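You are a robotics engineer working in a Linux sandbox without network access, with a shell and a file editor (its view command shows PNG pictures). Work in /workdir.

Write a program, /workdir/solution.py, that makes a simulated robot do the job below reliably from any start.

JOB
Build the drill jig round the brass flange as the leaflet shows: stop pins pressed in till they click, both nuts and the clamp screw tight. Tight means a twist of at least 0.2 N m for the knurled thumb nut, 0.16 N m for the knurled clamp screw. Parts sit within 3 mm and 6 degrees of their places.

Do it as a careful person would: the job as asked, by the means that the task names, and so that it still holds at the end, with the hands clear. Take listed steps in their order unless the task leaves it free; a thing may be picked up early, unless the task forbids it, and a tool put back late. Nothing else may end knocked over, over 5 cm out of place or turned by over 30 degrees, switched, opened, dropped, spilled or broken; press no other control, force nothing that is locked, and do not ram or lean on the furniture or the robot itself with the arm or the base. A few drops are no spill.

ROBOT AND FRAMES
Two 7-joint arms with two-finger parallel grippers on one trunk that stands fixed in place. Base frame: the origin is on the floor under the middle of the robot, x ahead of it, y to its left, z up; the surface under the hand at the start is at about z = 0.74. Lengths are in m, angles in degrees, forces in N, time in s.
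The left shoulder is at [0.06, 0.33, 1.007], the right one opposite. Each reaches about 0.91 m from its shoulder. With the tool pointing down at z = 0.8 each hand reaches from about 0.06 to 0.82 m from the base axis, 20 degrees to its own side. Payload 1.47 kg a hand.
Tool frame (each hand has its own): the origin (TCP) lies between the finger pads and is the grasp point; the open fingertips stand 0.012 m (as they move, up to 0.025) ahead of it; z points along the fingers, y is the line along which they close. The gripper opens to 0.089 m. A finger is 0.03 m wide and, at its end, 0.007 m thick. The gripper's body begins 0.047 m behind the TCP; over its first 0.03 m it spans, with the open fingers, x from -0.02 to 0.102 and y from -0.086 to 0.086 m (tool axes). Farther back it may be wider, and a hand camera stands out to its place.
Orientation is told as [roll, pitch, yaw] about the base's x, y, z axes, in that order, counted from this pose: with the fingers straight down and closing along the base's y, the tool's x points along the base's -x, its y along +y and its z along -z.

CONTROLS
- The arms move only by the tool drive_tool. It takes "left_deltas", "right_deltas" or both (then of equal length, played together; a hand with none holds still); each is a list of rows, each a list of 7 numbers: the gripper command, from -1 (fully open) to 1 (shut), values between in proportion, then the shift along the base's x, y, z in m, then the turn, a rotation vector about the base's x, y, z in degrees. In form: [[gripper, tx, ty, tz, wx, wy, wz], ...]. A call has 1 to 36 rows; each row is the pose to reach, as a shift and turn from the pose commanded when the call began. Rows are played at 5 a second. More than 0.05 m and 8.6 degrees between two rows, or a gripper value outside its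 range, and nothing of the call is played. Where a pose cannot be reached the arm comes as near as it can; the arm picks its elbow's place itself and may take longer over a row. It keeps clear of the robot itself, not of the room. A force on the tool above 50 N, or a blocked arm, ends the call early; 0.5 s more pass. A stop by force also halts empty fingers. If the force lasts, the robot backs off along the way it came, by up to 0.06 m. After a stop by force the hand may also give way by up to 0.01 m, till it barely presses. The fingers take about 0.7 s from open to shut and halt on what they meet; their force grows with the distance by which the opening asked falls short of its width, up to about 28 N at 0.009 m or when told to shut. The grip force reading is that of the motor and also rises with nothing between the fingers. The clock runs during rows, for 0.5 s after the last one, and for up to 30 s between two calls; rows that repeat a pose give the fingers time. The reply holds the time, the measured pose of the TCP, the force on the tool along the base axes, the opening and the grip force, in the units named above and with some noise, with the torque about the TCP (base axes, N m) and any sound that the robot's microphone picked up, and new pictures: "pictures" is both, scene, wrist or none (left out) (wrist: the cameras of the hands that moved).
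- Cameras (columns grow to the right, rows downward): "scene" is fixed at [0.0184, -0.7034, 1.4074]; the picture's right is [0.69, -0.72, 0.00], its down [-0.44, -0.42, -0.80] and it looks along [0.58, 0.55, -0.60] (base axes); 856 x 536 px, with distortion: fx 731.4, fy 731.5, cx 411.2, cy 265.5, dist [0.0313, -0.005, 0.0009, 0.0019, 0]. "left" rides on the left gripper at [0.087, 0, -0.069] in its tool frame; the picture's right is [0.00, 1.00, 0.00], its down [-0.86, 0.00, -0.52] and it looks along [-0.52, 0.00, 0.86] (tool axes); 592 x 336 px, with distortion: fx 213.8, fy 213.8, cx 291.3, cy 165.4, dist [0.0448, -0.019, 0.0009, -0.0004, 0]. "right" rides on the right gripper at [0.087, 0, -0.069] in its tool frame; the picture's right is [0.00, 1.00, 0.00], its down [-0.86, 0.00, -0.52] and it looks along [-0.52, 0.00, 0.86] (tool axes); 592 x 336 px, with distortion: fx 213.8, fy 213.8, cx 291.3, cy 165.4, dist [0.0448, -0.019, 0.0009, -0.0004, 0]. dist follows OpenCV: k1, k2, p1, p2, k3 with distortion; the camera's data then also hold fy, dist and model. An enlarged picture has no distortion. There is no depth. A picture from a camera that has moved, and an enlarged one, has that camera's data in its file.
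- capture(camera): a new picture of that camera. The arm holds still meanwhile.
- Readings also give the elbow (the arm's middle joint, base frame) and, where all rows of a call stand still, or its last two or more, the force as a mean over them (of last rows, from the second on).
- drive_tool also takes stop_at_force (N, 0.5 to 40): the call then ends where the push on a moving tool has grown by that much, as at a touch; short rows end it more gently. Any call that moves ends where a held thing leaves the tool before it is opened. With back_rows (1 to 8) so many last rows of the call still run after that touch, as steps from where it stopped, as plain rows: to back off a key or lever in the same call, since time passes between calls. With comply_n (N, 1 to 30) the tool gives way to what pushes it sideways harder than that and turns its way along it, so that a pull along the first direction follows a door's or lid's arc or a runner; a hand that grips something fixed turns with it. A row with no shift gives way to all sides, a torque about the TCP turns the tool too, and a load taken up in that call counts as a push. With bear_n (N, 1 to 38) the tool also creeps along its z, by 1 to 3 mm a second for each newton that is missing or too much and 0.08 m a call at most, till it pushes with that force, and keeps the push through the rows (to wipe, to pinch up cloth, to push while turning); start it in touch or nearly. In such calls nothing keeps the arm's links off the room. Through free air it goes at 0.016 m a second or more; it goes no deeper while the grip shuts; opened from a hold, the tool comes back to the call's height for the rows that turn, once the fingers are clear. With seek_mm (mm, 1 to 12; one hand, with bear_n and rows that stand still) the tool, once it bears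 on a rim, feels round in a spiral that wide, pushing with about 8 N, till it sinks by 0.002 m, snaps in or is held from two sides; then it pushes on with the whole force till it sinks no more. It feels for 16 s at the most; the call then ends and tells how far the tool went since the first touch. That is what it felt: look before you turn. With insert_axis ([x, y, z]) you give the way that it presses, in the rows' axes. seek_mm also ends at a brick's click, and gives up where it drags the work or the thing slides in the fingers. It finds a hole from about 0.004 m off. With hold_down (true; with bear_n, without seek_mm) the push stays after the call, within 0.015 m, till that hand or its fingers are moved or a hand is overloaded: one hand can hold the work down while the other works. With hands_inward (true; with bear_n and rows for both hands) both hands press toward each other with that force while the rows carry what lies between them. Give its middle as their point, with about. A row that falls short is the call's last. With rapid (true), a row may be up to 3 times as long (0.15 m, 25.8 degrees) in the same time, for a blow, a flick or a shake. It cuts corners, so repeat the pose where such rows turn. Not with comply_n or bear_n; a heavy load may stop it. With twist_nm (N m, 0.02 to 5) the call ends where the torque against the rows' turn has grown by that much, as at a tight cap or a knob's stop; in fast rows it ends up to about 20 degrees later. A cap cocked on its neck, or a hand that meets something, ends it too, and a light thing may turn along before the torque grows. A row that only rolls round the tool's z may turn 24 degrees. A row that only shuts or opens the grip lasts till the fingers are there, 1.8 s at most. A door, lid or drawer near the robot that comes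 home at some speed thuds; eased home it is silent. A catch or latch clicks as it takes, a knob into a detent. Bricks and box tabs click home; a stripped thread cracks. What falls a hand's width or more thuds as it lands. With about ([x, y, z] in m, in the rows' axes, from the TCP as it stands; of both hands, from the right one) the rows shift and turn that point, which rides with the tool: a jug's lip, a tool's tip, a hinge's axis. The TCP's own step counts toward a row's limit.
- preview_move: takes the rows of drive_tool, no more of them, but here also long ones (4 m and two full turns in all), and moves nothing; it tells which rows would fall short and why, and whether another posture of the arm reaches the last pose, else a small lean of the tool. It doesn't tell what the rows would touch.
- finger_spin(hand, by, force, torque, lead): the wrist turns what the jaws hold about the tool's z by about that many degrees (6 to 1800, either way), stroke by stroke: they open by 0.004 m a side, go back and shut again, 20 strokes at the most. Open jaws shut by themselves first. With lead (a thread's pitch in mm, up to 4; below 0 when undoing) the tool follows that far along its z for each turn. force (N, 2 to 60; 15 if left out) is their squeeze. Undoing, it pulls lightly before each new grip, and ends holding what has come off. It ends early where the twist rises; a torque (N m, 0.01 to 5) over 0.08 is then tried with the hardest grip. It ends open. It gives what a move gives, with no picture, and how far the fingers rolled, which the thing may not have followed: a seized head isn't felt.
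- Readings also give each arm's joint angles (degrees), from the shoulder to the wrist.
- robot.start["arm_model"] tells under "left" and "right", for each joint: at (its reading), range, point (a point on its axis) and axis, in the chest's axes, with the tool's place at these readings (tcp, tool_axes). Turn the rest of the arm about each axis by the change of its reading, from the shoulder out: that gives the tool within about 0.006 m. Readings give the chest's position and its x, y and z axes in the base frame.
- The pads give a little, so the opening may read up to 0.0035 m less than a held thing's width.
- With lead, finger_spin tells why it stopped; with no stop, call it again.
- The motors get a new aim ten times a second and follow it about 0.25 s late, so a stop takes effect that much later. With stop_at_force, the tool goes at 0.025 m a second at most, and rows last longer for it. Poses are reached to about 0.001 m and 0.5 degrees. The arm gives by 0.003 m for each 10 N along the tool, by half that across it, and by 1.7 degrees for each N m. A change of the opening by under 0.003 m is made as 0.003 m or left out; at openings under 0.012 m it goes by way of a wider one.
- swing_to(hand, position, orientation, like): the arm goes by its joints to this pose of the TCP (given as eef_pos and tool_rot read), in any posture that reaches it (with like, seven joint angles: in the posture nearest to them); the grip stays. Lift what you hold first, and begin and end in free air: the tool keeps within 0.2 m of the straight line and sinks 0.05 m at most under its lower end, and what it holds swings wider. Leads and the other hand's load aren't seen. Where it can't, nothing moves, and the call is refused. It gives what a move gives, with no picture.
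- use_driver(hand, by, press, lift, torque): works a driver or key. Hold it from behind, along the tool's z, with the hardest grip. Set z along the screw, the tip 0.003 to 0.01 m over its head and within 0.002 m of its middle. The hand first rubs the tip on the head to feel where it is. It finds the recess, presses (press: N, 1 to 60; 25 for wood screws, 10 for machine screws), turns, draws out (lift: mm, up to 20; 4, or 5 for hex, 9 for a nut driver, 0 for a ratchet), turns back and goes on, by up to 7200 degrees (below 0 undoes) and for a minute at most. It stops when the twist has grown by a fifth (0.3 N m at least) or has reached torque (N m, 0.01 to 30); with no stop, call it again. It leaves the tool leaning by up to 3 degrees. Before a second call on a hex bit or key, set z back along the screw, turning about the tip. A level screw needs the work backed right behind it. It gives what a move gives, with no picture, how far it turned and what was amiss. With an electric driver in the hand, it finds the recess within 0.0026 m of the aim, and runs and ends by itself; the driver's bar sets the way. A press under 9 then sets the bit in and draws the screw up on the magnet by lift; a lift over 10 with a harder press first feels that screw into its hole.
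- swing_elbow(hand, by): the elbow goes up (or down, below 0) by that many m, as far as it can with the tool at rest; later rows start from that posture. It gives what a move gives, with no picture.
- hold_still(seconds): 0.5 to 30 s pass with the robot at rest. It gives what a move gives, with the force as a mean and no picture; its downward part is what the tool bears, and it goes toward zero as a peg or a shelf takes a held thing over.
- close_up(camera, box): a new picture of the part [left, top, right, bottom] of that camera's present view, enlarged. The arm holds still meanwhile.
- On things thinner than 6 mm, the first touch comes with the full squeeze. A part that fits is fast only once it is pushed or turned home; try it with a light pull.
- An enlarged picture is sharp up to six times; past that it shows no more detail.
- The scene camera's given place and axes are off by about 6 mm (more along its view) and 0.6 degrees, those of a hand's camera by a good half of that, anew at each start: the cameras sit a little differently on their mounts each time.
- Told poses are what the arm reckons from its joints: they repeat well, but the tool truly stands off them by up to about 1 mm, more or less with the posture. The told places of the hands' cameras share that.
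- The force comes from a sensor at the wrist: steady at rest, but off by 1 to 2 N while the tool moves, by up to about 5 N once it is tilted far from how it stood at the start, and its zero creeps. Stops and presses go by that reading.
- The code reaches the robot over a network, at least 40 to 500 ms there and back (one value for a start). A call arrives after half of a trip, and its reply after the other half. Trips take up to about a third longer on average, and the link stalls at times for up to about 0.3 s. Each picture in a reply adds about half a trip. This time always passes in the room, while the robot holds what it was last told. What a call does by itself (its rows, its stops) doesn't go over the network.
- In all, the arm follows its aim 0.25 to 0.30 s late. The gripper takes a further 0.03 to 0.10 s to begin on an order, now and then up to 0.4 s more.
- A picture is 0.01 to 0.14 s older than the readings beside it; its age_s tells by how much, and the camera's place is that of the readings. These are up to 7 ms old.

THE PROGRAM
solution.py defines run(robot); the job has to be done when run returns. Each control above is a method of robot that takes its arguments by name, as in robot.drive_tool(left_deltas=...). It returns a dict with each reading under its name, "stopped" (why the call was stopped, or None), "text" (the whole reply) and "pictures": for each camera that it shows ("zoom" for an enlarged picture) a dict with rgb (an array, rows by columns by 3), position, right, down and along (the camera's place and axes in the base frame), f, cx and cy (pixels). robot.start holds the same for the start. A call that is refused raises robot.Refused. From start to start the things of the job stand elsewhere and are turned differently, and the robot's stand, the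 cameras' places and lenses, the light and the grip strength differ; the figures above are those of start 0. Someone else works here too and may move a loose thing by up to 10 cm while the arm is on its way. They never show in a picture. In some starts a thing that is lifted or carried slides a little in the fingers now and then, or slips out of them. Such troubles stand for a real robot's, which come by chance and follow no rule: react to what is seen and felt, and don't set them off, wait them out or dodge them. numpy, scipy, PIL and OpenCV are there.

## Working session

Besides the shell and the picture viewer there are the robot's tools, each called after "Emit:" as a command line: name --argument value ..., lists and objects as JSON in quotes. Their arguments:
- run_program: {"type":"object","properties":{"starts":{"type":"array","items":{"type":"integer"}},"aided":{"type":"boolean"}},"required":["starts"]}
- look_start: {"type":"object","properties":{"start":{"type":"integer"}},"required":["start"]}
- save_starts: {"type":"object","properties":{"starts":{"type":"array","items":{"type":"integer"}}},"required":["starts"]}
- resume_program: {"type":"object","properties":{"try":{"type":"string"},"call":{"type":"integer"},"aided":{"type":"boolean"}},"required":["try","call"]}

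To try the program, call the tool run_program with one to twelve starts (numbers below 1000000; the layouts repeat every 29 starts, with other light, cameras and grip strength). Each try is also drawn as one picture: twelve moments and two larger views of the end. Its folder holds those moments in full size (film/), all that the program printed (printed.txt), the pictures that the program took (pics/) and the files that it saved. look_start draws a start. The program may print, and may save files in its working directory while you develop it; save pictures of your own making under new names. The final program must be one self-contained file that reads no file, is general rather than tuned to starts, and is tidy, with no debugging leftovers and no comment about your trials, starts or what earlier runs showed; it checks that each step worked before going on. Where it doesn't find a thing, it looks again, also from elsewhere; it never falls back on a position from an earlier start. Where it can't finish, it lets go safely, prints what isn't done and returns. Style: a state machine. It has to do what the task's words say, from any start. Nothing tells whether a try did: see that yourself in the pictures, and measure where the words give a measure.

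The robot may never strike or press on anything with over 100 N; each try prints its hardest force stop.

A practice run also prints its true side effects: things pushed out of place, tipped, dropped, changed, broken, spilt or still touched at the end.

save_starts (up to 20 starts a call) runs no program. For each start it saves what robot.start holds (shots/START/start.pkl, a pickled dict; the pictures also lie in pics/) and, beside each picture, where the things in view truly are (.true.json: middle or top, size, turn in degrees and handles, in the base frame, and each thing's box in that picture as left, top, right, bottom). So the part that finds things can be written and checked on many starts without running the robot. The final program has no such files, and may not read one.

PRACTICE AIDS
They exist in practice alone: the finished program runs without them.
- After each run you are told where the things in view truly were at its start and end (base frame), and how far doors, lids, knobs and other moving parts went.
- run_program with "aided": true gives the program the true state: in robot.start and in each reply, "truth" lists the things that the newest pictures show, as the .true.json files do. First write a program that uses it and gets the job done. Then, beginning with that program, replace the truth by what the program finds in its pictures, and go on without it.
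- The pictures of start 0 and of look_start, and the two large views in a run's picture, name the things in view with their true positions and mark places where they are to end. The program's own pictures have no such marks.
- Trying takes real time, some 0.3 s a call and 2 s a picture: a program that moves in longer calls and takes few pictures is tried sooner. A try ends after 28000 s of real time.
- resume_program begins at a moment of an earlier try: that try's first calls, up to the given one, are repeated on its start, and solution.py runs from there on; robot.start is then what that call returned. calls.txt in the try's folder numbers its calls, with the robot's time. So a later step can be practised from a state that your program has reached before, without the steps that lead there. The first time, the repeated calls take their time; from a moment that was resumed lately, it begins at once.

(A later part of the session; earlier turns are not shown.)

View /workdir/tmp/a.png

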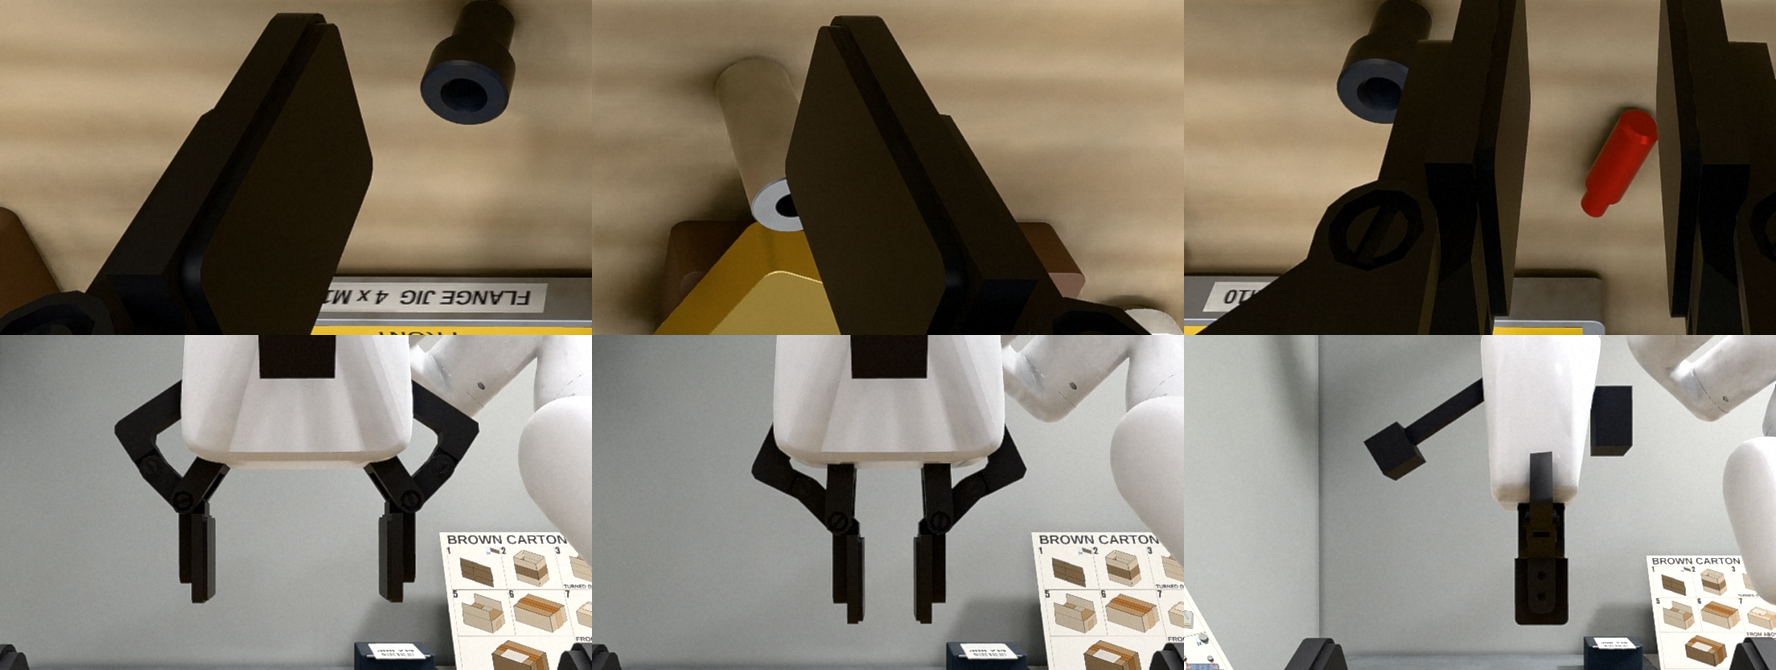

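```bash
cd /workdir; ls; ls src dev runs; cat src/10_geometry.py
```

```text
dev
pics
runs
shots
solution.py
src
start0
tmp
dev:
__pycache__
kin0.py
load.py
m_base.py
m_parts.py
measure.py
mont.py
survey0.py
x.py

runs:
003_start1
004_start0
005_start0
006_start0
007_start0
007_start1
007_start2
007_start3
008_start0
009_start0
009_start10
009_start11

src:
10_geometry.py

# ---------------------------------------------------------------- poses and solids

MM = 0.001
UP = np.array([0.0, 0.0, 1.0])


def unit(v):
    v = np.asarray(v, float)
    return v / max(np.linalg.norm(v), 1e-12)


def turn(axis, degrees):
    return cv2.Rodrigues(unit(axis) * np.radians(degrees))[0]


def rotvec(rotation):
    return Rotation.from_matrix(rotation).as_rotvec()


def pose(position=(0, 0, 0), rotation=None):
    out = np.eye(4)
    out[:3, 3] = position
    if rotation is not None:
        out[:3, :3] = rotation
    return out


def flat_pose(position, yaw):
    return pose(position, turn(UP, yaw))


def inverse(T):
    return pose(-T[:3, :3].T @ T[:3, 3], T[:3, :3].T)


def apply(T, points):
    return np.asarray(points) @ T[:3, :3].T + T[:3, 3]


def shifted(T, shift):
    return pose(T[:3, 3] + shift, T[:3, :3])


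def nudged(T, twist, about):
    """T turned by the rotation vector twist[3:] about a point, then shifted by twist[:3]."""
    R = cv2.Rodrigues(np.asarray(twist[3:], float))[0]
    return pose(R @ (T[:3, 3] - about) + about + twist[:3], R @ T[:3, :3])


def angle(a, b):
    return float(np.degrees(np.arccos(np.clip(unit(a) @ unit(b), -1, 1))))


def yaw_of(T):
    return float(np.degrees(np.arctan2(T[1, 0], T[0, 0])))


def wrapped(degrees, period=360.0):
    return (degrees + period / 2) % period - period / 2


def frame(z, x):
    """The rotation with this z axis whose x axis lies nearest to x."""
    z = unit(z)
    y = np.cross(z, x)
    y = unit(y if np.linalg.norm(y) > 1e-6 else np.cross(z, [0.3, 0.9, 0.1]))
    return np.column_stack([np.cross(y, z), y, z])


class Solid:
    """An upright cylinder (half = 0, 0) or a box with rounded corners, in its shape's frame."""

    def __init__(self, at, half, radius, low, high):
        self.at, self.half = np.array(at, float), np.array(half, float)
        self.radius, self.low, self.high = radius, low, high

    def distance(self, points):
        q = np.abs(points[..., :2] - self.at) - self.half
        side = np.linalg.norm(np.maximum(q, 0), axis=-1) + np.minimum(q.max(-1), 0) - self.radius
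        cap = np.maximum(self.low - points[..., 2], points[..., 2] - self.high)
        return np.hypot(np.maximum(side, 0), np.maximum(cap, 0)) + np.minimum(np.maximum(side, cap), 0)

    def entry(self, origin, rays, grow=0.0):
        """Where origin + t * ray first enters the solid; infinite for a miss."""
        rays = np.where(np.abs(rays) < 1e-12, 1e-12, rays)
        o = origin[:2] - self.at
        a, b = (self.low - grow - origin[2]) / rays[:, 2], (self.high + grow - origin[2]) / rays[:, 2]
        near, far = np.minimum(a, b), np.maximum(a, b)
        if self.half.any():
            half = self.half + self.radius + grow
            a, b = (-half - o) / rays[:, :2], (half - o) / rays[:, :2]
            near, far = np.maximum(near, np.minimum(a, b).max(1)), np.minimum(far, np.maximum(a, b).min(1))
        else:
            square = (rays[:, :2] ** 2).sum(1)
            middle = -(rays[:, :2] @ o) / square
            spread = middle ** 2 - (o @ o - (self.radius + grow) ** 2) / square
            root = np.sqrt(np.maximum(spread, 0))
            near = np.maximum(near, middle - root)
            far = np.where(spread > 0, np.minimum(far, middle + root), -np.inf)
        return np.where((near < far) & (far > 0), near, np.inf)


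def contour(half, radius, step, arc):
    """Points round a rounded rectangle: their cores, their outward normals and the lengths they stand for."""
    cores, normals, lengths = [], [], []
    for quarter, signs in enumerate([(1, 1), (-1, 1), (-1, -1), (1, -1)]):
        corner = np.array(half, float) * signs
        for a in (quarter + (np.arange(arc) + 0.5) / arc) * np.pi / 2:
            cores.append(corner)
            normals.append((np.cos(a), np.sin(a)))
            lengths.append(radius * np.pi / 2 / arc)
        a = (quarter + 1) * np.pi / 2
        span = 2 * half[quarter % 2]
        count = int(np.ceil(span / step))
        for k in range(count):
            cores.append(corner + np.array([-np.sin(a), np.cos(a)]) * span * (k + 0.5) / count)
            normals.append((np.cos(a), np.sin(a)))
            lengths.append(span / count)
    return np.array(cores), np.array(normals), np.array(lengths)


class Shape:
    """A thing's edges, as sample points with the faces on both sides, and the solids that fill it.

    It is described in mm, with z up from the middle of its foot.
    """

    def __init__(self, step=2.0):
        self.step, self.solids, self.rows = step, [], []

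    def add_edge(self, points, tangents, face_a, face_b, smooth):
        count = len(points)
        columns = [np.broadcast_to(v, (count, 3)) for v in (np.asarray(points) * MM, tangents, face_a, face_b)]
        self.rows.append(np.column_stack(columns + [np.full(count, float(smooth))]))

    def add_ring(self, radius, z, below, above, half=(0, 0), at=(0, 0)):
        """A level edge between two faces, each given by its normal as (outward, upward)."""
        cores, normals, lengths = contour(half, radius, self.step, max(3, int(1.6 * radius / self.step)))
        keep = lengths > 0.25 * self.step if any(half) else lengths > 0
        cores, normals = cores[keep], normals[keep]
        ones = np.ones((len(cores), 1))
        self.add_edge(np.hstack([cores + at + radius * normals, z * ones]),
                      np.hstack([-normals[:, 1:], normals[:, :1], 0 * ones]),
                      np.hstack([below[0] * normals, below[1] * ones]),
                      np.hstack([above[0] * normals, above[1] * ones]), False)

    def body(self, profile, half=(0, 0), at=(0, 0), foot=True):
        """A body swept from (radius, z) corners, listed upward, round a point or round a rectangle."""
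        corners = np.array(profile, float)
        steps = np.diff(corners, axis=0)
        faces = [(0, -1)] + [unit((dz, -dr)) for dr, dz in steps] + [(0, 1)]
        for k, (radius, z) in enumerate(corners):
            if foot or k:
                self.add_ring(radius, z, faces[k], faces[k + 1], half, at)
        for k, (dr, dz) in enumerate(steps):
            if dz > 0:
                radius = corners[k:k + 2, 0].min()
                self.solids.append(Solid(np.array(at) * MM, np.array(half) * MM, radius * MM,
                                         corners[k, 1] * MM, corners[k + 1, 1] * MM))
            if dz > 2.5:
                self.add_flank(corners[k], corners[k + 1], faces[k + 1], half, at)
        return self

    def add_flank(self, low, high, face, half, at):
        """The lines along a side, of which a view shows those that form its outline."""
        sharp = low[0] < 1.0
        arc = 1 if sharp else 6 if any(half) else 24
        count = int(np.ceil((high[1] - low[1]) / self.step))
        radius, z = (low + np.outer((np.arange(count) + 0.5) / count, high - low)).T
        slope = unit(high - low)
        for k in range(4 * arc):
            before, a, after = (k + np.array([0, 0.5, 1])) * np.pi / 2 / arc
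            out = np.array([np.cos(a), np.sin(a)])
            points = np.column_stack([np.array(half) * np.sign(out) + at + np.outer(radius, out), z])
            sides = [(face[0] * np.cos(b), face[0] * np.sin(b), face[1]) for b in (before, after)]
            self.add_edge(points, (*(slope[0] * out), slope[1]), *sides, not sharp)

    def mark(self, radius, z, half=(0, 0), at=(0, 0), facing=1):
        """The rim of a hole or a label on a level face."""
        self.add_ring(radius, z, (0, facing), (0, facing), half, at)
        return self

    def hole(self, radius, chamfer, z, half=(0, 0), at=(0, 0)):
        """Both rims of a chamfered hole in a top face."""
        self.add_ring(radius, z - chamfer, (-1, 0), (-0.75, 0.66), half, at)
        return self.mark(radius + chamfer, z, half, at)

    def done(self):
        rows = np.vstack(self.rows)
        self.points, self.tangents, self.face_a, self.face_b = (rows[:, k:k + 3] for k in (0, 3, 6, 9))
        self.smooth = rows[:, 12] > 0
        self.low, self.high = self.points.min(0), self.points.max(0)
        self.middle = (self.low + self.high) / 2
        self.reach = float(np.linalg.norm(self.points - self.middle, axis=1).max())
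        self.height = float(self.high[2])
        self.sunk = np.maximum(-self.distance(self.points), 0)
        return self

    def distance(self, points):
        return np.min([solid.distance(points) for solid in self.solids], axis=0)

    def entry(self, origin, rays, grow=0.0):
        return np.min([solid.entry(origin, rays, grow) for solid in self.solids], axis=0)

    def seen_from(self, eye):
        """The indices of the edge samples that show from a point in the shape's frame."""
        rays = self.points - eye
        a, b = (rays * self.face_a).sum(1) < 0, (rays * self.face_b).sum(1) < 0
        index = np.flatnonzero(np.where(self.smooth, a != b, a | b))
        allowance = 2.5 * self.sunk[index] / np.linalg.norm(rays[index], axis=1)
        return index[self.entry(eye, rays[index], -0.3 * MM) + allowance > 1]


class Thing:
    """A shape somewhere in the room."""

    def __init__(self, kind, T, shape=None, score=0.0):
        self.kind, self.T, self.score = kind, np.array(T), score
        self.shape = shape or SHAPES[kind]

    @property
    def middle(self):
        return apply(self.T, self.shape.middle)

    @property
    def axis(self):
        return self.T[:3, 2]

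    def at(self, T):
        return Thing(self.kind, T, self.shape, self.score)

    def distance(self, points):
        return self.shape.distance(apply(inverse(self.T), points))

    def entry(self, origin, rays, grow=0.0):
        return self.shape.entry(apply(inverse(self.T), origin), rays @ self.T[:3, :3], grow)
```

```bash
cd /workdir; cat dev/x.py dev/load.py dev/mont.py dev/measure.py dev/m_base.py dev/m_parts.py; cat solution.py
```

```text
import numpy as np, pickle, time
from scipy.spatial.transform import Rotation as Rot
R0=np.diag([-1.,1,-1])
def rpy(r,p,y): return Rot.from_euler('xyz',[r,p,y],degrees=True).as_matrix()@R0
class X:
    def __init__(s,robot):
        s.robot=robot; s.r=robot.start; s.g={h:s.w2g(s.r[h+'_gripper_width']) for h in('left','right')}
    def w2g(s,w): return float(np.clip(1-2*w/0.089,-1,1))
    def pose(s,h): return np.array(s.r[h+'_eef_pos']),rpy(*s.r[h+'_tool_rot'])
    def call(s,name,**k):
        t=time.time(); r=getattr(s.robot,name)(**k)
        if 'right_eef_pos' in r: s.r=r
        s.dt=time.time()-t
        return r
    def go(s,h,p=None,R=None,w=None,step=0.04,hold=0,via=None,**k):
        p0,R_0=s.pose(h)
        if w is not None: s.g[h]=s.w2g(w)
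        d=np.zeros(3) if p is None else np.array(p)-p0
        rv=np.zeros(3) if R is None else Rot.from_matrix(R@R_0.T).as_rotvec(degrees=True)
        n=int(max(1,np.ceil(np.linalg.norm(d)/step),np.ceil(np.linalg.norm(rv)/8)))
        rows=[[s.g[h],*(d*i/n),*(rv*i/n)] for i in range(1,n+1)]
        rows+=[rows[-1]]*hold
        k.setdefault('pictures','none')
        return s.call('drive_tool',**{h+'_deltas':[[float(v) for v in r] for r in rows]},**k)
    def show(s,h,tag=''):
        r=s.r
        extra=[l for l in r['text'].split('\n') if not l.startswith(('left_','right_','chest','clock','left joints','right joints'))]
        print(tag,r['clock'],r[h+'_eef_pos'],r[h+'_tool_rot'],'F',r[h+'_ft_force'],'M',r[h+'_moment'],'w',r[h+'_gripper_width'],r[h+'_grip_force'],r['stopped'],extra,'dt %.1f'%s.dt)
    def zoom(s,h,P,z=3,cam=None):
        p,R=s.pose(cam or h)
        c=p+R@[0.087,0,-0.069]; A=np.array([R@[0,1,0],R@[-0.8556,0,-0.5177],R@[-0.5177,0,0.8556]])
        q=A@(np.array(P)-c); u=291.3+213.8*q[0]/q[2]; v=165.4+213.8*q[1]/q[2]
        a,b=296/z,168/z
        u=np.clip(u,a,592-a); v=np.clip(v,b,336-b)
        return s.call('close_up',camera=h,box=[float(u-a),float(v-b),float(u+a),float(v+b)])
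import json,glob,os,numpy as np,cv2
from PIL import Image
def loadpic(f):
    j=json.load(open(f.replace('.png','.json')))
    p={k:(np.array(v) if isinstance(v,list) else v) for k,v in j.items()}
    p['rgb']=np.array(Image.open(f).convert('RGB')); return p
def zooms(run): return [loadpic(f) for f in sorted(glob.glob(f'/workdir/runs/{run}/pics/*_zoom.png'),key=lambda f:int(os.path.basename(f).split('_')[0]))]
def truth(s):
    s%=29; things=[]
    for c in ['scene','right','left']:
        for t in json.load(open(f'/workdir/shots/{s}/pics/000_{c}.true.json'))['things']:
            if not any(u['name']==t['name'] and u['centre']==t['centre'] for u in things): things.append(t)
    return things
import sys
from PIL import Image
def mont(files,out,cols=2,scale=1.0):
    ims=[Image.open(f).convert('RGB') for f in files]
    ims=[i.resize((int(i.width*scale),int(i.height*scale)),Image.LANCZOS) for i in ims]
    w=max(i.width for i in ims);h=max(i.height for i in ims)
    rows=(len(ims)+cols-1)//cols
    M=Image.new('RGB',(w*cols,h*rows))
    for k,i in enumerate(ims): M.paste(i,((k%cols)*w,(k//cols)*h))
    M.save(out)
if __name__=='__main__':
    mont(sys.argv[4:],sys.argv[1],int(sys.argv[2]),float(sys.argv[3]))
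# offline bundle adjustment of shape dimensions
import sys; sys.path.insert(0,'/workdir/dev')
from load import *
from scipy.spatial.transform import Rotation
from scipy.optimize import least_squares
exec(open('/workdir/src/10_geometry.py').read())
class Pic:
    def __init__(s,p):
        s.rgb=p['rgb'];s.f=p['f'];s.c=np.array([p['cx'],p['cy']])
        R=np.array([p['right'],p['down'],p['along']]).T;u,_,v=np.linalg.svd(R);s.told=pose(p['position'],u@v)
        s.im=cv2.GaussianBlur(np.sqrt(s.rgb.astype(np.float32)+4),(0,0),0.7)
    def T(s,cal): return s.told@pose(cal[:3],cv2.Rodrigues(cal[3:6])[0])
    def proj(s,P,cal):
        q=apply(inverse(s.T(cal)),P);return q[:,:2]/q[:,2:]*s.f*(1+cal[8])+s.c+cal[6:8]
def corr(pic,sh,T,cal,rng):
    idx=sh.seen_from(apply(inverse(T),pic.T(cal)[:3,3]))
    P=apply(T,sh.points[idx]);uv=pic.proj(P,cal);t=pic.proj(P+1e-4*sh.tangents[idx]@T[:3,:3].T,cal)-uv;t/=np.linalg.norm(t,axis=1)[:,None]
    n=np.c_[-t[:,1],t[:,0]];ok=(uv>rng+3).all(1)&(uv<np.array(pic.rgb.shape[1::-1])-rng-3).all(1)
    idx,uv,t,n=idx[ok],uv[ok],t[ok],n[ok]
    if len(idx)==0: return idx,uv,n,np.zeros(0)
    s=np.arange(-rng-1,rng+1.01,0.5);prof=0
    for k in(-2,-1,0,1,2):
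        m=(uv[:,None]+s[None,:,None]*n[:,None]+k*t[:,None]).astype(np.float32);prof=prof+cv2.remap(pic.im,m,None,cv2.INTER_CUBIC)/5
    g=np.linalg.norm(prof[:,2:]-prof[:,:-2],axis=2);s=s[1:-1]
    pk=(g[:,1:-1]>=g[:,:-2])&(g[:,1:-1]>=g[:,2:]);sc=pk*np.minimum(g[:,1:-1],1.5)*np.exp(-0.5*(s[1:-1]/(0.6*rng))**2)
    k=sc.argmax(1)+1;r=np.arange(len(k));a,b,c=g[r,k-1],g[r,k],g[r,k+1]
    off=s[k]+0.5*0.5*(a-c)/np.minimum(a-2*b+c,-1e-6);ok=(sc.max(1)>0)&(b>0.3)
    return idx[ok],(uv+off[:,None]*n)[ok],n[ok],np.minimum(b[ok],1.0)
def fit(pics,fn,par,free,T,cal,freecal,ranges,sig=(1,1,1,1,1,1),verbose=True,viewsig=0):
    par=dict(par);cal=cal.copy();T=T.copy();freecal=list(freecal);vo=np.zeros((len(pics),9))
    for rng in ranges:
        sh=fn(par);C=[corr(p,sh,T,cal+vo[i],rng) for i,p in enumerate(pics)]
        D=[]
        for k in free:
            q=dict(par);q[k]+=1e-3;s2=fn(q)
            if s2.points.shape!=sh.points.shape: q[k]-=2e-3;D.append(-(fn(q).points-sh.points)/1e-3)
            else: D.append((s2.points-sh.points)/1e-3)
        D=np.array(D).reshape(len(free),len(sh.points),3);mid=apply(T,sh.middle);nf=len(free);nc=len(freecal)
        def un(x):
            c=cal.copy();c[freecal]+=x[6+nf:6+nf+nc]*np.array([1e-3]*3+[1e-2]*3+[1,1,1e-3])[freecal];v=vo.copy()
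            if viewsig: v[:,:3]+=x[6+nf+nc:].reshape(-1,3)*1e-3
            return nudged(T,x[:6]*[1e-3,1e-3,1e-3,1e-2,1e-2,1e-2],mid),c,v
        def res(x):
            T2,c,v=un(x);pts=sh.points+np.tensordot(x[6:6+nf],D,1)
            return np.concatenate([((p.proj(apply(T2,pts[i]),c+v[j])-uv)*n).sum(1)*w for j,(p,(i,uv,n,w)) in enumerate(zip(pics,C))]+[x[:6]/np.array(sig)*0.1,x[6:6+nf+nc]*0.3]+([v[:,:3].ravel()/viewsig*0.3] if viewsig else []))
        o=least_squares(res,np.zeros(6+nf+nc+(3*len(pics) if viewsig else 0)),loss='cauchy',f_scale=max(0.3,rng/6),max_nfev=8)
        T,cal,vo=un(o.x)
        for k,v in zip(free,o.x[6:6+nf]): par[k]+=v
    if verbose: print({k:round(float(par[k]),2) for k in free},'mid',apply(T,fn(par).middle).round(4),'axis',T[:3,2].round(3),'yaw',round(yaw_of(T),2),'med',np.median(np.abs(o.fun)).round(2))
    return par,T,cal,vo
def draw(pics,sh,T,cal,vo=None,s=1):
    out=[]
    for i,p in enumerate(pics):
        c=cal+(vo[i] if vo is not None else 0)
        im=cv2.resize(p.rgb[:335],None,fx=s,fy=s,interpolation=cv2.INTER_CUBIC);idx=sh.seen_from(apply(inverse(T),p.T(c)[:3,3]))
        for u in p.proj(apply(T,sh.points[idx]),c): cv2.circle(im,tuple(np.round(((u+.5)*s-.5)*16).astype(int).tolist()),12,(0,255,0),-1,cv2.LINE_AA,4)
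        out.append(im)
    return out
def sheet(ims,f,cols=3):
    ims=list(ims)
    while len(ims)%cols: ims.append(ims[0]*0)
    Image.fromarray(np.vstack([np.hstack(ims[i:i+cols]) for i in range(0,len(ims),cols)])).save(f)
from measure import *
Z=[Pic(p) for p in zooms('008_start0')[:12]+zooms('006_start0')[:5]]
def base(p):
    s=Shape(2.0371).body([(p['cr'],p['z0']),(p['cr'],p['H']-p['c']),(p['cr']-p['c'],p['H'])],(p['a']-p['cr'],p['b']-p['cr']))
    s.mark(0,p['H']+p['lz'],(p['sa'],p['sb']),(0,p['sy'])).hole(p['hr'],p['ch'],p['H'])
    for k in(-1,1):
        s.hole(0,p['ch'],p['H'],(p['la'],p['lb']),(0,k*p['ly'])).hole(p['pr'],p['ch'],p['H'],at=(k*p['px'],p['py']))
        s.body([(p['r'],p['H']),(p['r'],p['tz'])],at=(k*p['x'],0),foot=False).mark(p['tr'],p['top'],at=(k*p['x'],0))
    return s.done()
par=dict(cr=5,H=16,z0=0,c=0.4,ch=0.8,a=85,b=50,lz=0.2,sa=78,sb=4.9,sy=-42,hr=6.3,la=20.5,lb=5.5,ly=20,pr=4.2,px=20,py=35,r=4,tz=73,x=66,tr=2.5,top=80)
T=flat_pose([0.545,-0.233,0.735],-90.25);cal=np.load('/workdir/tmp/cal0.npy');cal[6:]=0
par,T,cal,vo=fit(Z,base,par,['top','tz','z0'],T,cal,range(6),[5,4,3],sig=(1,1,.001,1,1,1))
fr=[k for k in par if k not in('a','H')]
par,T,cal,vo=fit(Z,base,par,fr,T,cal,range(6),[3,2,2,2],sig=(1,1,.001,1,1,1),viewsig=0.0003);print(cal)
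par,T,cal,vo=fit(Z,base,par,fr,T,cal,range(8),[2,2],sig=(1,1,.001,1,1,1),viewsig=0.0003);print(cal);print((vo[:,:3]*1000).round(2).T)
np.save('/workdir/tmp/cal1.npy',cal)
ims=draw(Z,base(par),T,cal,vo);sheet([ims[i] for i in(6,2,5)],'/workdir/tmp/a.png')
from measure import *
Z=[Pic(p) for p in zooms('008_start0')[12:]]
cal=np.load('/workdir/tmp/cal1.npy');S=1.0371
def lying(p,yaw,tilt=90): 
    return pose(p,turn(UP,yaw)@turn([0,1,0],tilt))
def centred(T,h): return pose(T[:3,3]-T[:3,2]*h*MM/2,T[:3,:3])
ims=[]
def go(name,pics,fn,par,fixed,T,sig=(1,1,1,1,1,1),r0=(30,30,20,14)):
    print(name);T=shifted(T,[0,0,-0.005]);P=[Z[i] for i in pics]
    _,T,_,_=fit(P,fn,par,[],T,cal,[],r0,sig=np.array(sig)*[1,1,1,.2,.2,.2],verbose=False)
    par,T,_,vo=fit(P,fn,par,[k for k in par if k not in fixed],T,cal,[],[10,8,6,4,3,3],sig=sig,viewsig=0.0002)
    ims.extend(draw(P,fn(par),T,cal,vo)[-1:])
up=(1,1,1,.01,.01,1)
go('pin',[0,1],lambda p:Shape(S).body([(p['r']-p['c'],0),(p['r'],p['c']),(p['r'],p['h']),(p['R'],p['h']),(p['R'],p['H']-p['C']),(p['R']-p['C'],p['H'])]).done(),dict(r=4,c=1,h=10,R=6,H=38,C=1.5),[],centred(lying([0.44,-0.145,0.746],158),38))
go('pillar',[2,3],lambda p:Shape(S).body([(p['R'],0),(p['R'],p['H']-p['C']),(p['R']-p['C'],p['H'])]).mark(p['r'],p['H']).done(),dict(r=4.5,R=10,H=40,C=.5),[],flat_pose([0.413,-0.077,0.74],0),up)
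bush=lambda p:Shape(S).body([(p['r']-p['c'],0),(p['r'],p['c']),(p['r'],p['h']),(p['R'],p['h']),(p['R'],p['H']-p['C']),(p['R']-p['C'],p['H'])]).mark(p['i'],p['H']).mark(p['i'],0,facing=-1).done()
go('bush',[4,5],bush,dict(r=7.5,c=1.2,h=18,R=10.5,H=28,C=1,i=5.2),[],flat_pose([0.39,-0.201,0.74],0),up)
go('bushl',[6,7],bush,dict(r=7.5,c=1.2,h=18,R=10.5,H=28,C=1,i=5.2),[],centred(lying([0.647,-0.341,0.749],90,80),28),r0=(40,40,30,20,14))
go('washer',[10,11],lambda p:Shape(S).body([(p['R'],0),(p['R'],p['H']-p['C']),(p['R']-p['C'],p['H'])]).mark(p['r'],p['H']).done(),dict(r=4.5,R=12,H=4,C=.5),[],flat_pose([0.496,-0.388,0.772],0),up)
go('nut',[12,13],lambda p:Shape(S).body([(p['r'],0),(p['r'],p['h']),(p['R'],p['h']),(p['R'],p['H'])]).done(),dict(r=8,h=10,R=14,H=22),[],flat_pose([0.556,-0.389,0.758],0),up,r0=(50,50,30,20))
go('spigot',[14,15],lambda p:Shape(S).body([(p['r']-p['c'],0),(p['r'],p['c']),(p['r'],p['h']),(p['R'],p['h']),(p['R'],p['H']-p['C']),(p['R']-p['C'],p['H'])]).done(),dict(r=6,c=1,h=9,R=12,H=30,C=2),[],centred(lying([0.735,-0.128,0.752],-90),30))
go('bar',[16,17],lambda p:Shape(S).body([(p['c'],0),(p['c'],p['H'])],(p['a']-p['c'],p['b']-p['c'])).done(),dict(a=20,b=5,H=16,c=.3),['c'],flat_pose([0.656,-0.119,0.74],-62),up)
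go('flange',[18,19],lambda p:Shape(S).body([(p['r'],0),(p['r'],p['H']-p['c']),(p['r']-p['c'],p['H'])],(p['a']-p['r'],p['b']-p['r'])).hole(p['h'],p['ch'],p['H']).done(),dict(a=40,b=28,H=16,c=.5,r=6,h=12.3,ch=.8),[],flat_pose([0.493,-0.065,0.758],-23),up,r0=(14,10))
def plate(p):
    s=Shape(S).body([(p['r'],0),(p['r'],p['H'])],(p['a']-p['r'],p['b']-p['r'])).hole(p['m'],p['ch'],p['H'])
    for k in(-1,1):
        s.hole(p['s'],p['ch'],p['H'],at=(k*p['sx'],0))
        for j in(-1,1): s.hole(p['h'],p['ch'],p['H'],at=(k*p['hx'],j*p['hy']))
    return s.done()
go('plate',[20,21],plate,dict(a=80,b=28,H=10,r=5,m=4,ch=.8,s=4.5,sx=66,h=7.8,hx=26,hy=14),[],flat_pose([0.712,-0.237,0.756],-100),up,r0=(8,6))
go('pad',[22],lambda p:Shape(S).body([(p['R'],p['h']),(p['R'],p['H']-p['C']),(p['R']-p['C'],p['H'])]).done(),dict(R=15.5,H=14,h=4,C=1),['R','H'],flat_pose([0.523,0.065,0.74],0),up)
go('screw',[8,9],lambda p:Shape(S).body([(2.8,0),(4,1.5),(4,p['a']),(p['r'],p['a']),(p['r'],p['h']),(p['R'],p['h']),(p['R'],p['H'])]).done(),dict(a=11,r=7,h=23,R=14,H=35),[],centred(lying([0.680,-0.497,0.754],-45),35),r0=(60,60,60,40,30,20))
sheet([cv2.resize(i,None,fx=.75,fy=.75,interpolation=cv2.INTER_AREA) for i in ims],'/workdir/tmp/a.png',4)
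import sys; sys.path.insert(0,'/workdir/dev')
from x import *
def run(robot):
    sys.stdout=open('log.txt','w',buffering=1)
    x=X(robot)
    b=[t for t in robot.start['truth'] if t['name']=='jig base'][0]
    B=np.array([*b['centre'][:2],0.756])
    x.go('left',[0.3,0.3,1.1])
    x.go('right',[0.33,-0.15,0.84],hold=3)
    for w in(0.089,0.05,0.02):
        x.go('right',w=w,hold=4);x.show('right')
        for s in (-1,1): x.zoom('right',np.array([0.33,-0.15+s*(w/2+0.006),0.84-0.005]),4)
    x.go('right',[0.33,-0.15,0.92],w=0.089)
    for yaw,pitch,roll in [(0,0,0),(0,-30,0),(0,20,0),(90,0,0),(90,-30,0),(180,0,0),(180,-30,0),(270,0,0)]:
        R=rpy(0,0,yaw)@Rot.from_euler('y',pitch,degrees=True).as_matrix()
        x.go('right',B+[0,0,0.02]-R[:,2]*0.10,R,hold=3); x.show('right')
        x.zoom('right',B+[0,0,0.01],1.8)
    for z in(3,6,1.3): x.zoom('right',B+[0,0,0.0],z)
    x.go('right',None,rpy(0,0,130));x.go('right',[0.4,-0.13,1.0],rpy(0,0,90))
    # side views of the right hand from the left camera
    Rl=np.array([[0,0,1],[0,-1,0],[1,0,0]],float)
    Rl=rpy(-90,0,0)@Rot.from_euler('z',-90,degrees=True).as_matrix()@Rot.from_euler('y',31,degrees=True).as_matrix()
    x.go('left',np.array([0.4,0.17,1.02])-Rl@[0.087,0,-0.069],Rl,hold=1);x.show('left')
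    x.go('right',None,rpy(0,0,180));x.go('right',None,rpy(0,0,270),hold=2)
    for w in(0.08,0.024):
        x.go('right',w=w,hold=4);x.show('right');x.zoom('left',[0.4,-0.13,1.03],3)
    x.go('right',None,rpy(0,0,180),hold=2);x.show('right');x.zoom('left',[0.44,-0.13,1.05],2.2);x.call('capture',camera='left')
```

View /workdir/start0/pics/000_scene.png

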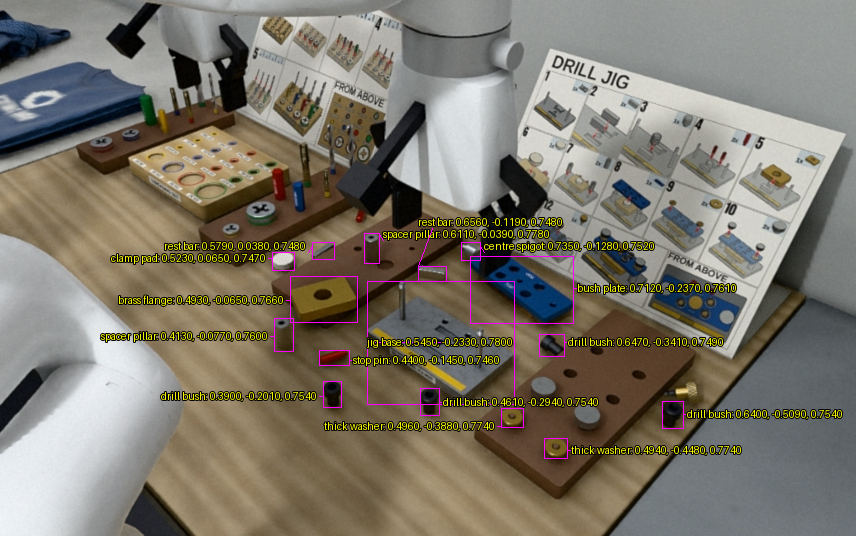

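```bash
cd /workdir; ls runs/009_start0/pics | head -50; cat runs/009_start0/log.txt | cut -c1-200; python dev/mont.py tmp/a.png 3 0.75 $(ls runs/009_start0/pics/*_zoom.png | head -15)
```

```text
000_left.json
000_left.png
000_right.json
000_right.png
000_scene.json
000_scene.png
005_zoom.json
005_zoom.png
006_zoom.json
006_zoom.png
008_zoom.json
008_zoom.png
009_zoom.json
009_zoom.png
012_zoom.json
012_zoom.png
013_zoom.json
013_zoom.png
016_zoom.json
016_zoom.png
019_zoom.json
019_zoom.png
021_zoom.json
021_zoom.png
024_zoom.json
024_zoom.png
026_zoom.json
026_zoom.png
029_zoom.json
029_zoom.png
031_zoom.json
031_zoom.png
034_zoom.json
034_zoom.png
035_zoom.json
035_zoom.png
036_zoom.json
036_zoom.png
037_zoom.json
037_zoom.png
047_zoom.json
047_zoom.png
049_zoom.json
049_zoom.png
052_zoom.json
052_zoom.png
053_left.json
053_left.png
 7.1 [0.3298, -0.1505, 0.84] [0.0, 0.0, 0.0] F [0.0, 0.0, 0.2] M [0.01, -0.01, 0.01] w 0.0889 0.0 None [] dt 2.5
 9.6 [0.3298, -0.1505, 0.84] [0.0, 0.0, 0.0] F [-0.1, 0.1, 0.3] M [-0.01, -0.03, 0.01] w 0.05 0.0 None [] dt 2.8
 12.2 [0.3298, -0.1505, 0.84] [0.0, 0.0, 0.0] F [0.0, 0.1, 0.1] M [-0.01, -0.02, 0.01] w 0.0202 0.1 None [] dt 1.9
 16.5 [0.5451, -0.2326, 0.8755] [-0.3, 0.2, 0.0] F [-0.1, 0.4, 0.0] M [-0.06, -0.04, 0.01] w 0.0889 0.1 None [] dt 3.4
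 18.8 [0.4949, -0.2327, 0.8628] [0.1, -29.8, 0.3] F [-0.2, 0.4, -0.2] M [-0.07, -0.02, 0.01] w 0.0889 0.1 None [] dt 3.1
 21.8 [0.579, -0.2329, 0.8704] [-0.3, 19.7, 0.0] F [0.2, 0.1, 0.1] M [-0.01, -0.02, 0.02] w 0.0889 0.0 None [] dt 2.5
 25.7 [0.5449, -0.2327, 0.8754] [0.1, 0.1, 89.7] F [0.1, 0.2, -0.2] M [-0.02, 0.0, 0.01] w 0.0889 0.1 None [] dt 4.3
 28.1 [0.5455, -0.2829, 0.8629] [-0.2, -29.8, 90.3] F [0.2, 0.2, -0.3] M [0.0, -0.01, 0.04] w 0.0889 0.1 None [] dt 1.9
 32.1 [0.5448, -0.233, 0.8763] [0.1, -0.1, 179.8] F [0.2, 0.0, -0.4] M [0.01, 0.0, 0.01] w 0.0889 0.1 None [] dt 4.8
 34.4 [0.5949, -0.2335, 0.8626] [-0.1, -30.1, -180.0] F [-0.3, 0.1, 0.0] M [0.0, -0.08, 0.0] w 0.0889 0.1 None [] dt 2.2
 38.4 [0.5448, -0.2328, 0.876] [0.2, 0.2, -89.8] F [-0.1, -0.1, -0.2] M [0.02, -0.03, 0.02] w 0.0889 0.0 None [] dt 3.0
 50.2 [0.3997, 0.0656, 0.9811] [179.8, 59.1, -89.9] F [-0.1, 0.0, 0.4] M [0.03, -0.01, -0.02] w 0.0889 0.0 None [] dt 5.8
 58.8 [0.3991, -0.1301, 0.9993] [-0.1, 0.1, -89.8] F [0.0, 0.3, 0.4] M [-0.04, -0.02, 0.01] w 0.0796 0.1 None [] dt 1.9
 61.1 [0.3991, -0.1301, 0.9993] [-0.1, 0.1, -89.8] F [-0.2, 0.3, 0.3] M [-0.03, -0.04, 0.01] w 0.0238 0.1 None [] dt 1.7
 64.8 [0.3992, -0.1301, 0.9992] [0.2, -0.2, -179.9] F [-0.1, 0.1, 0.2] M [-0.01, -0.01, 0.02] w 0.0238 0.1 None [] dt 3.1
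```

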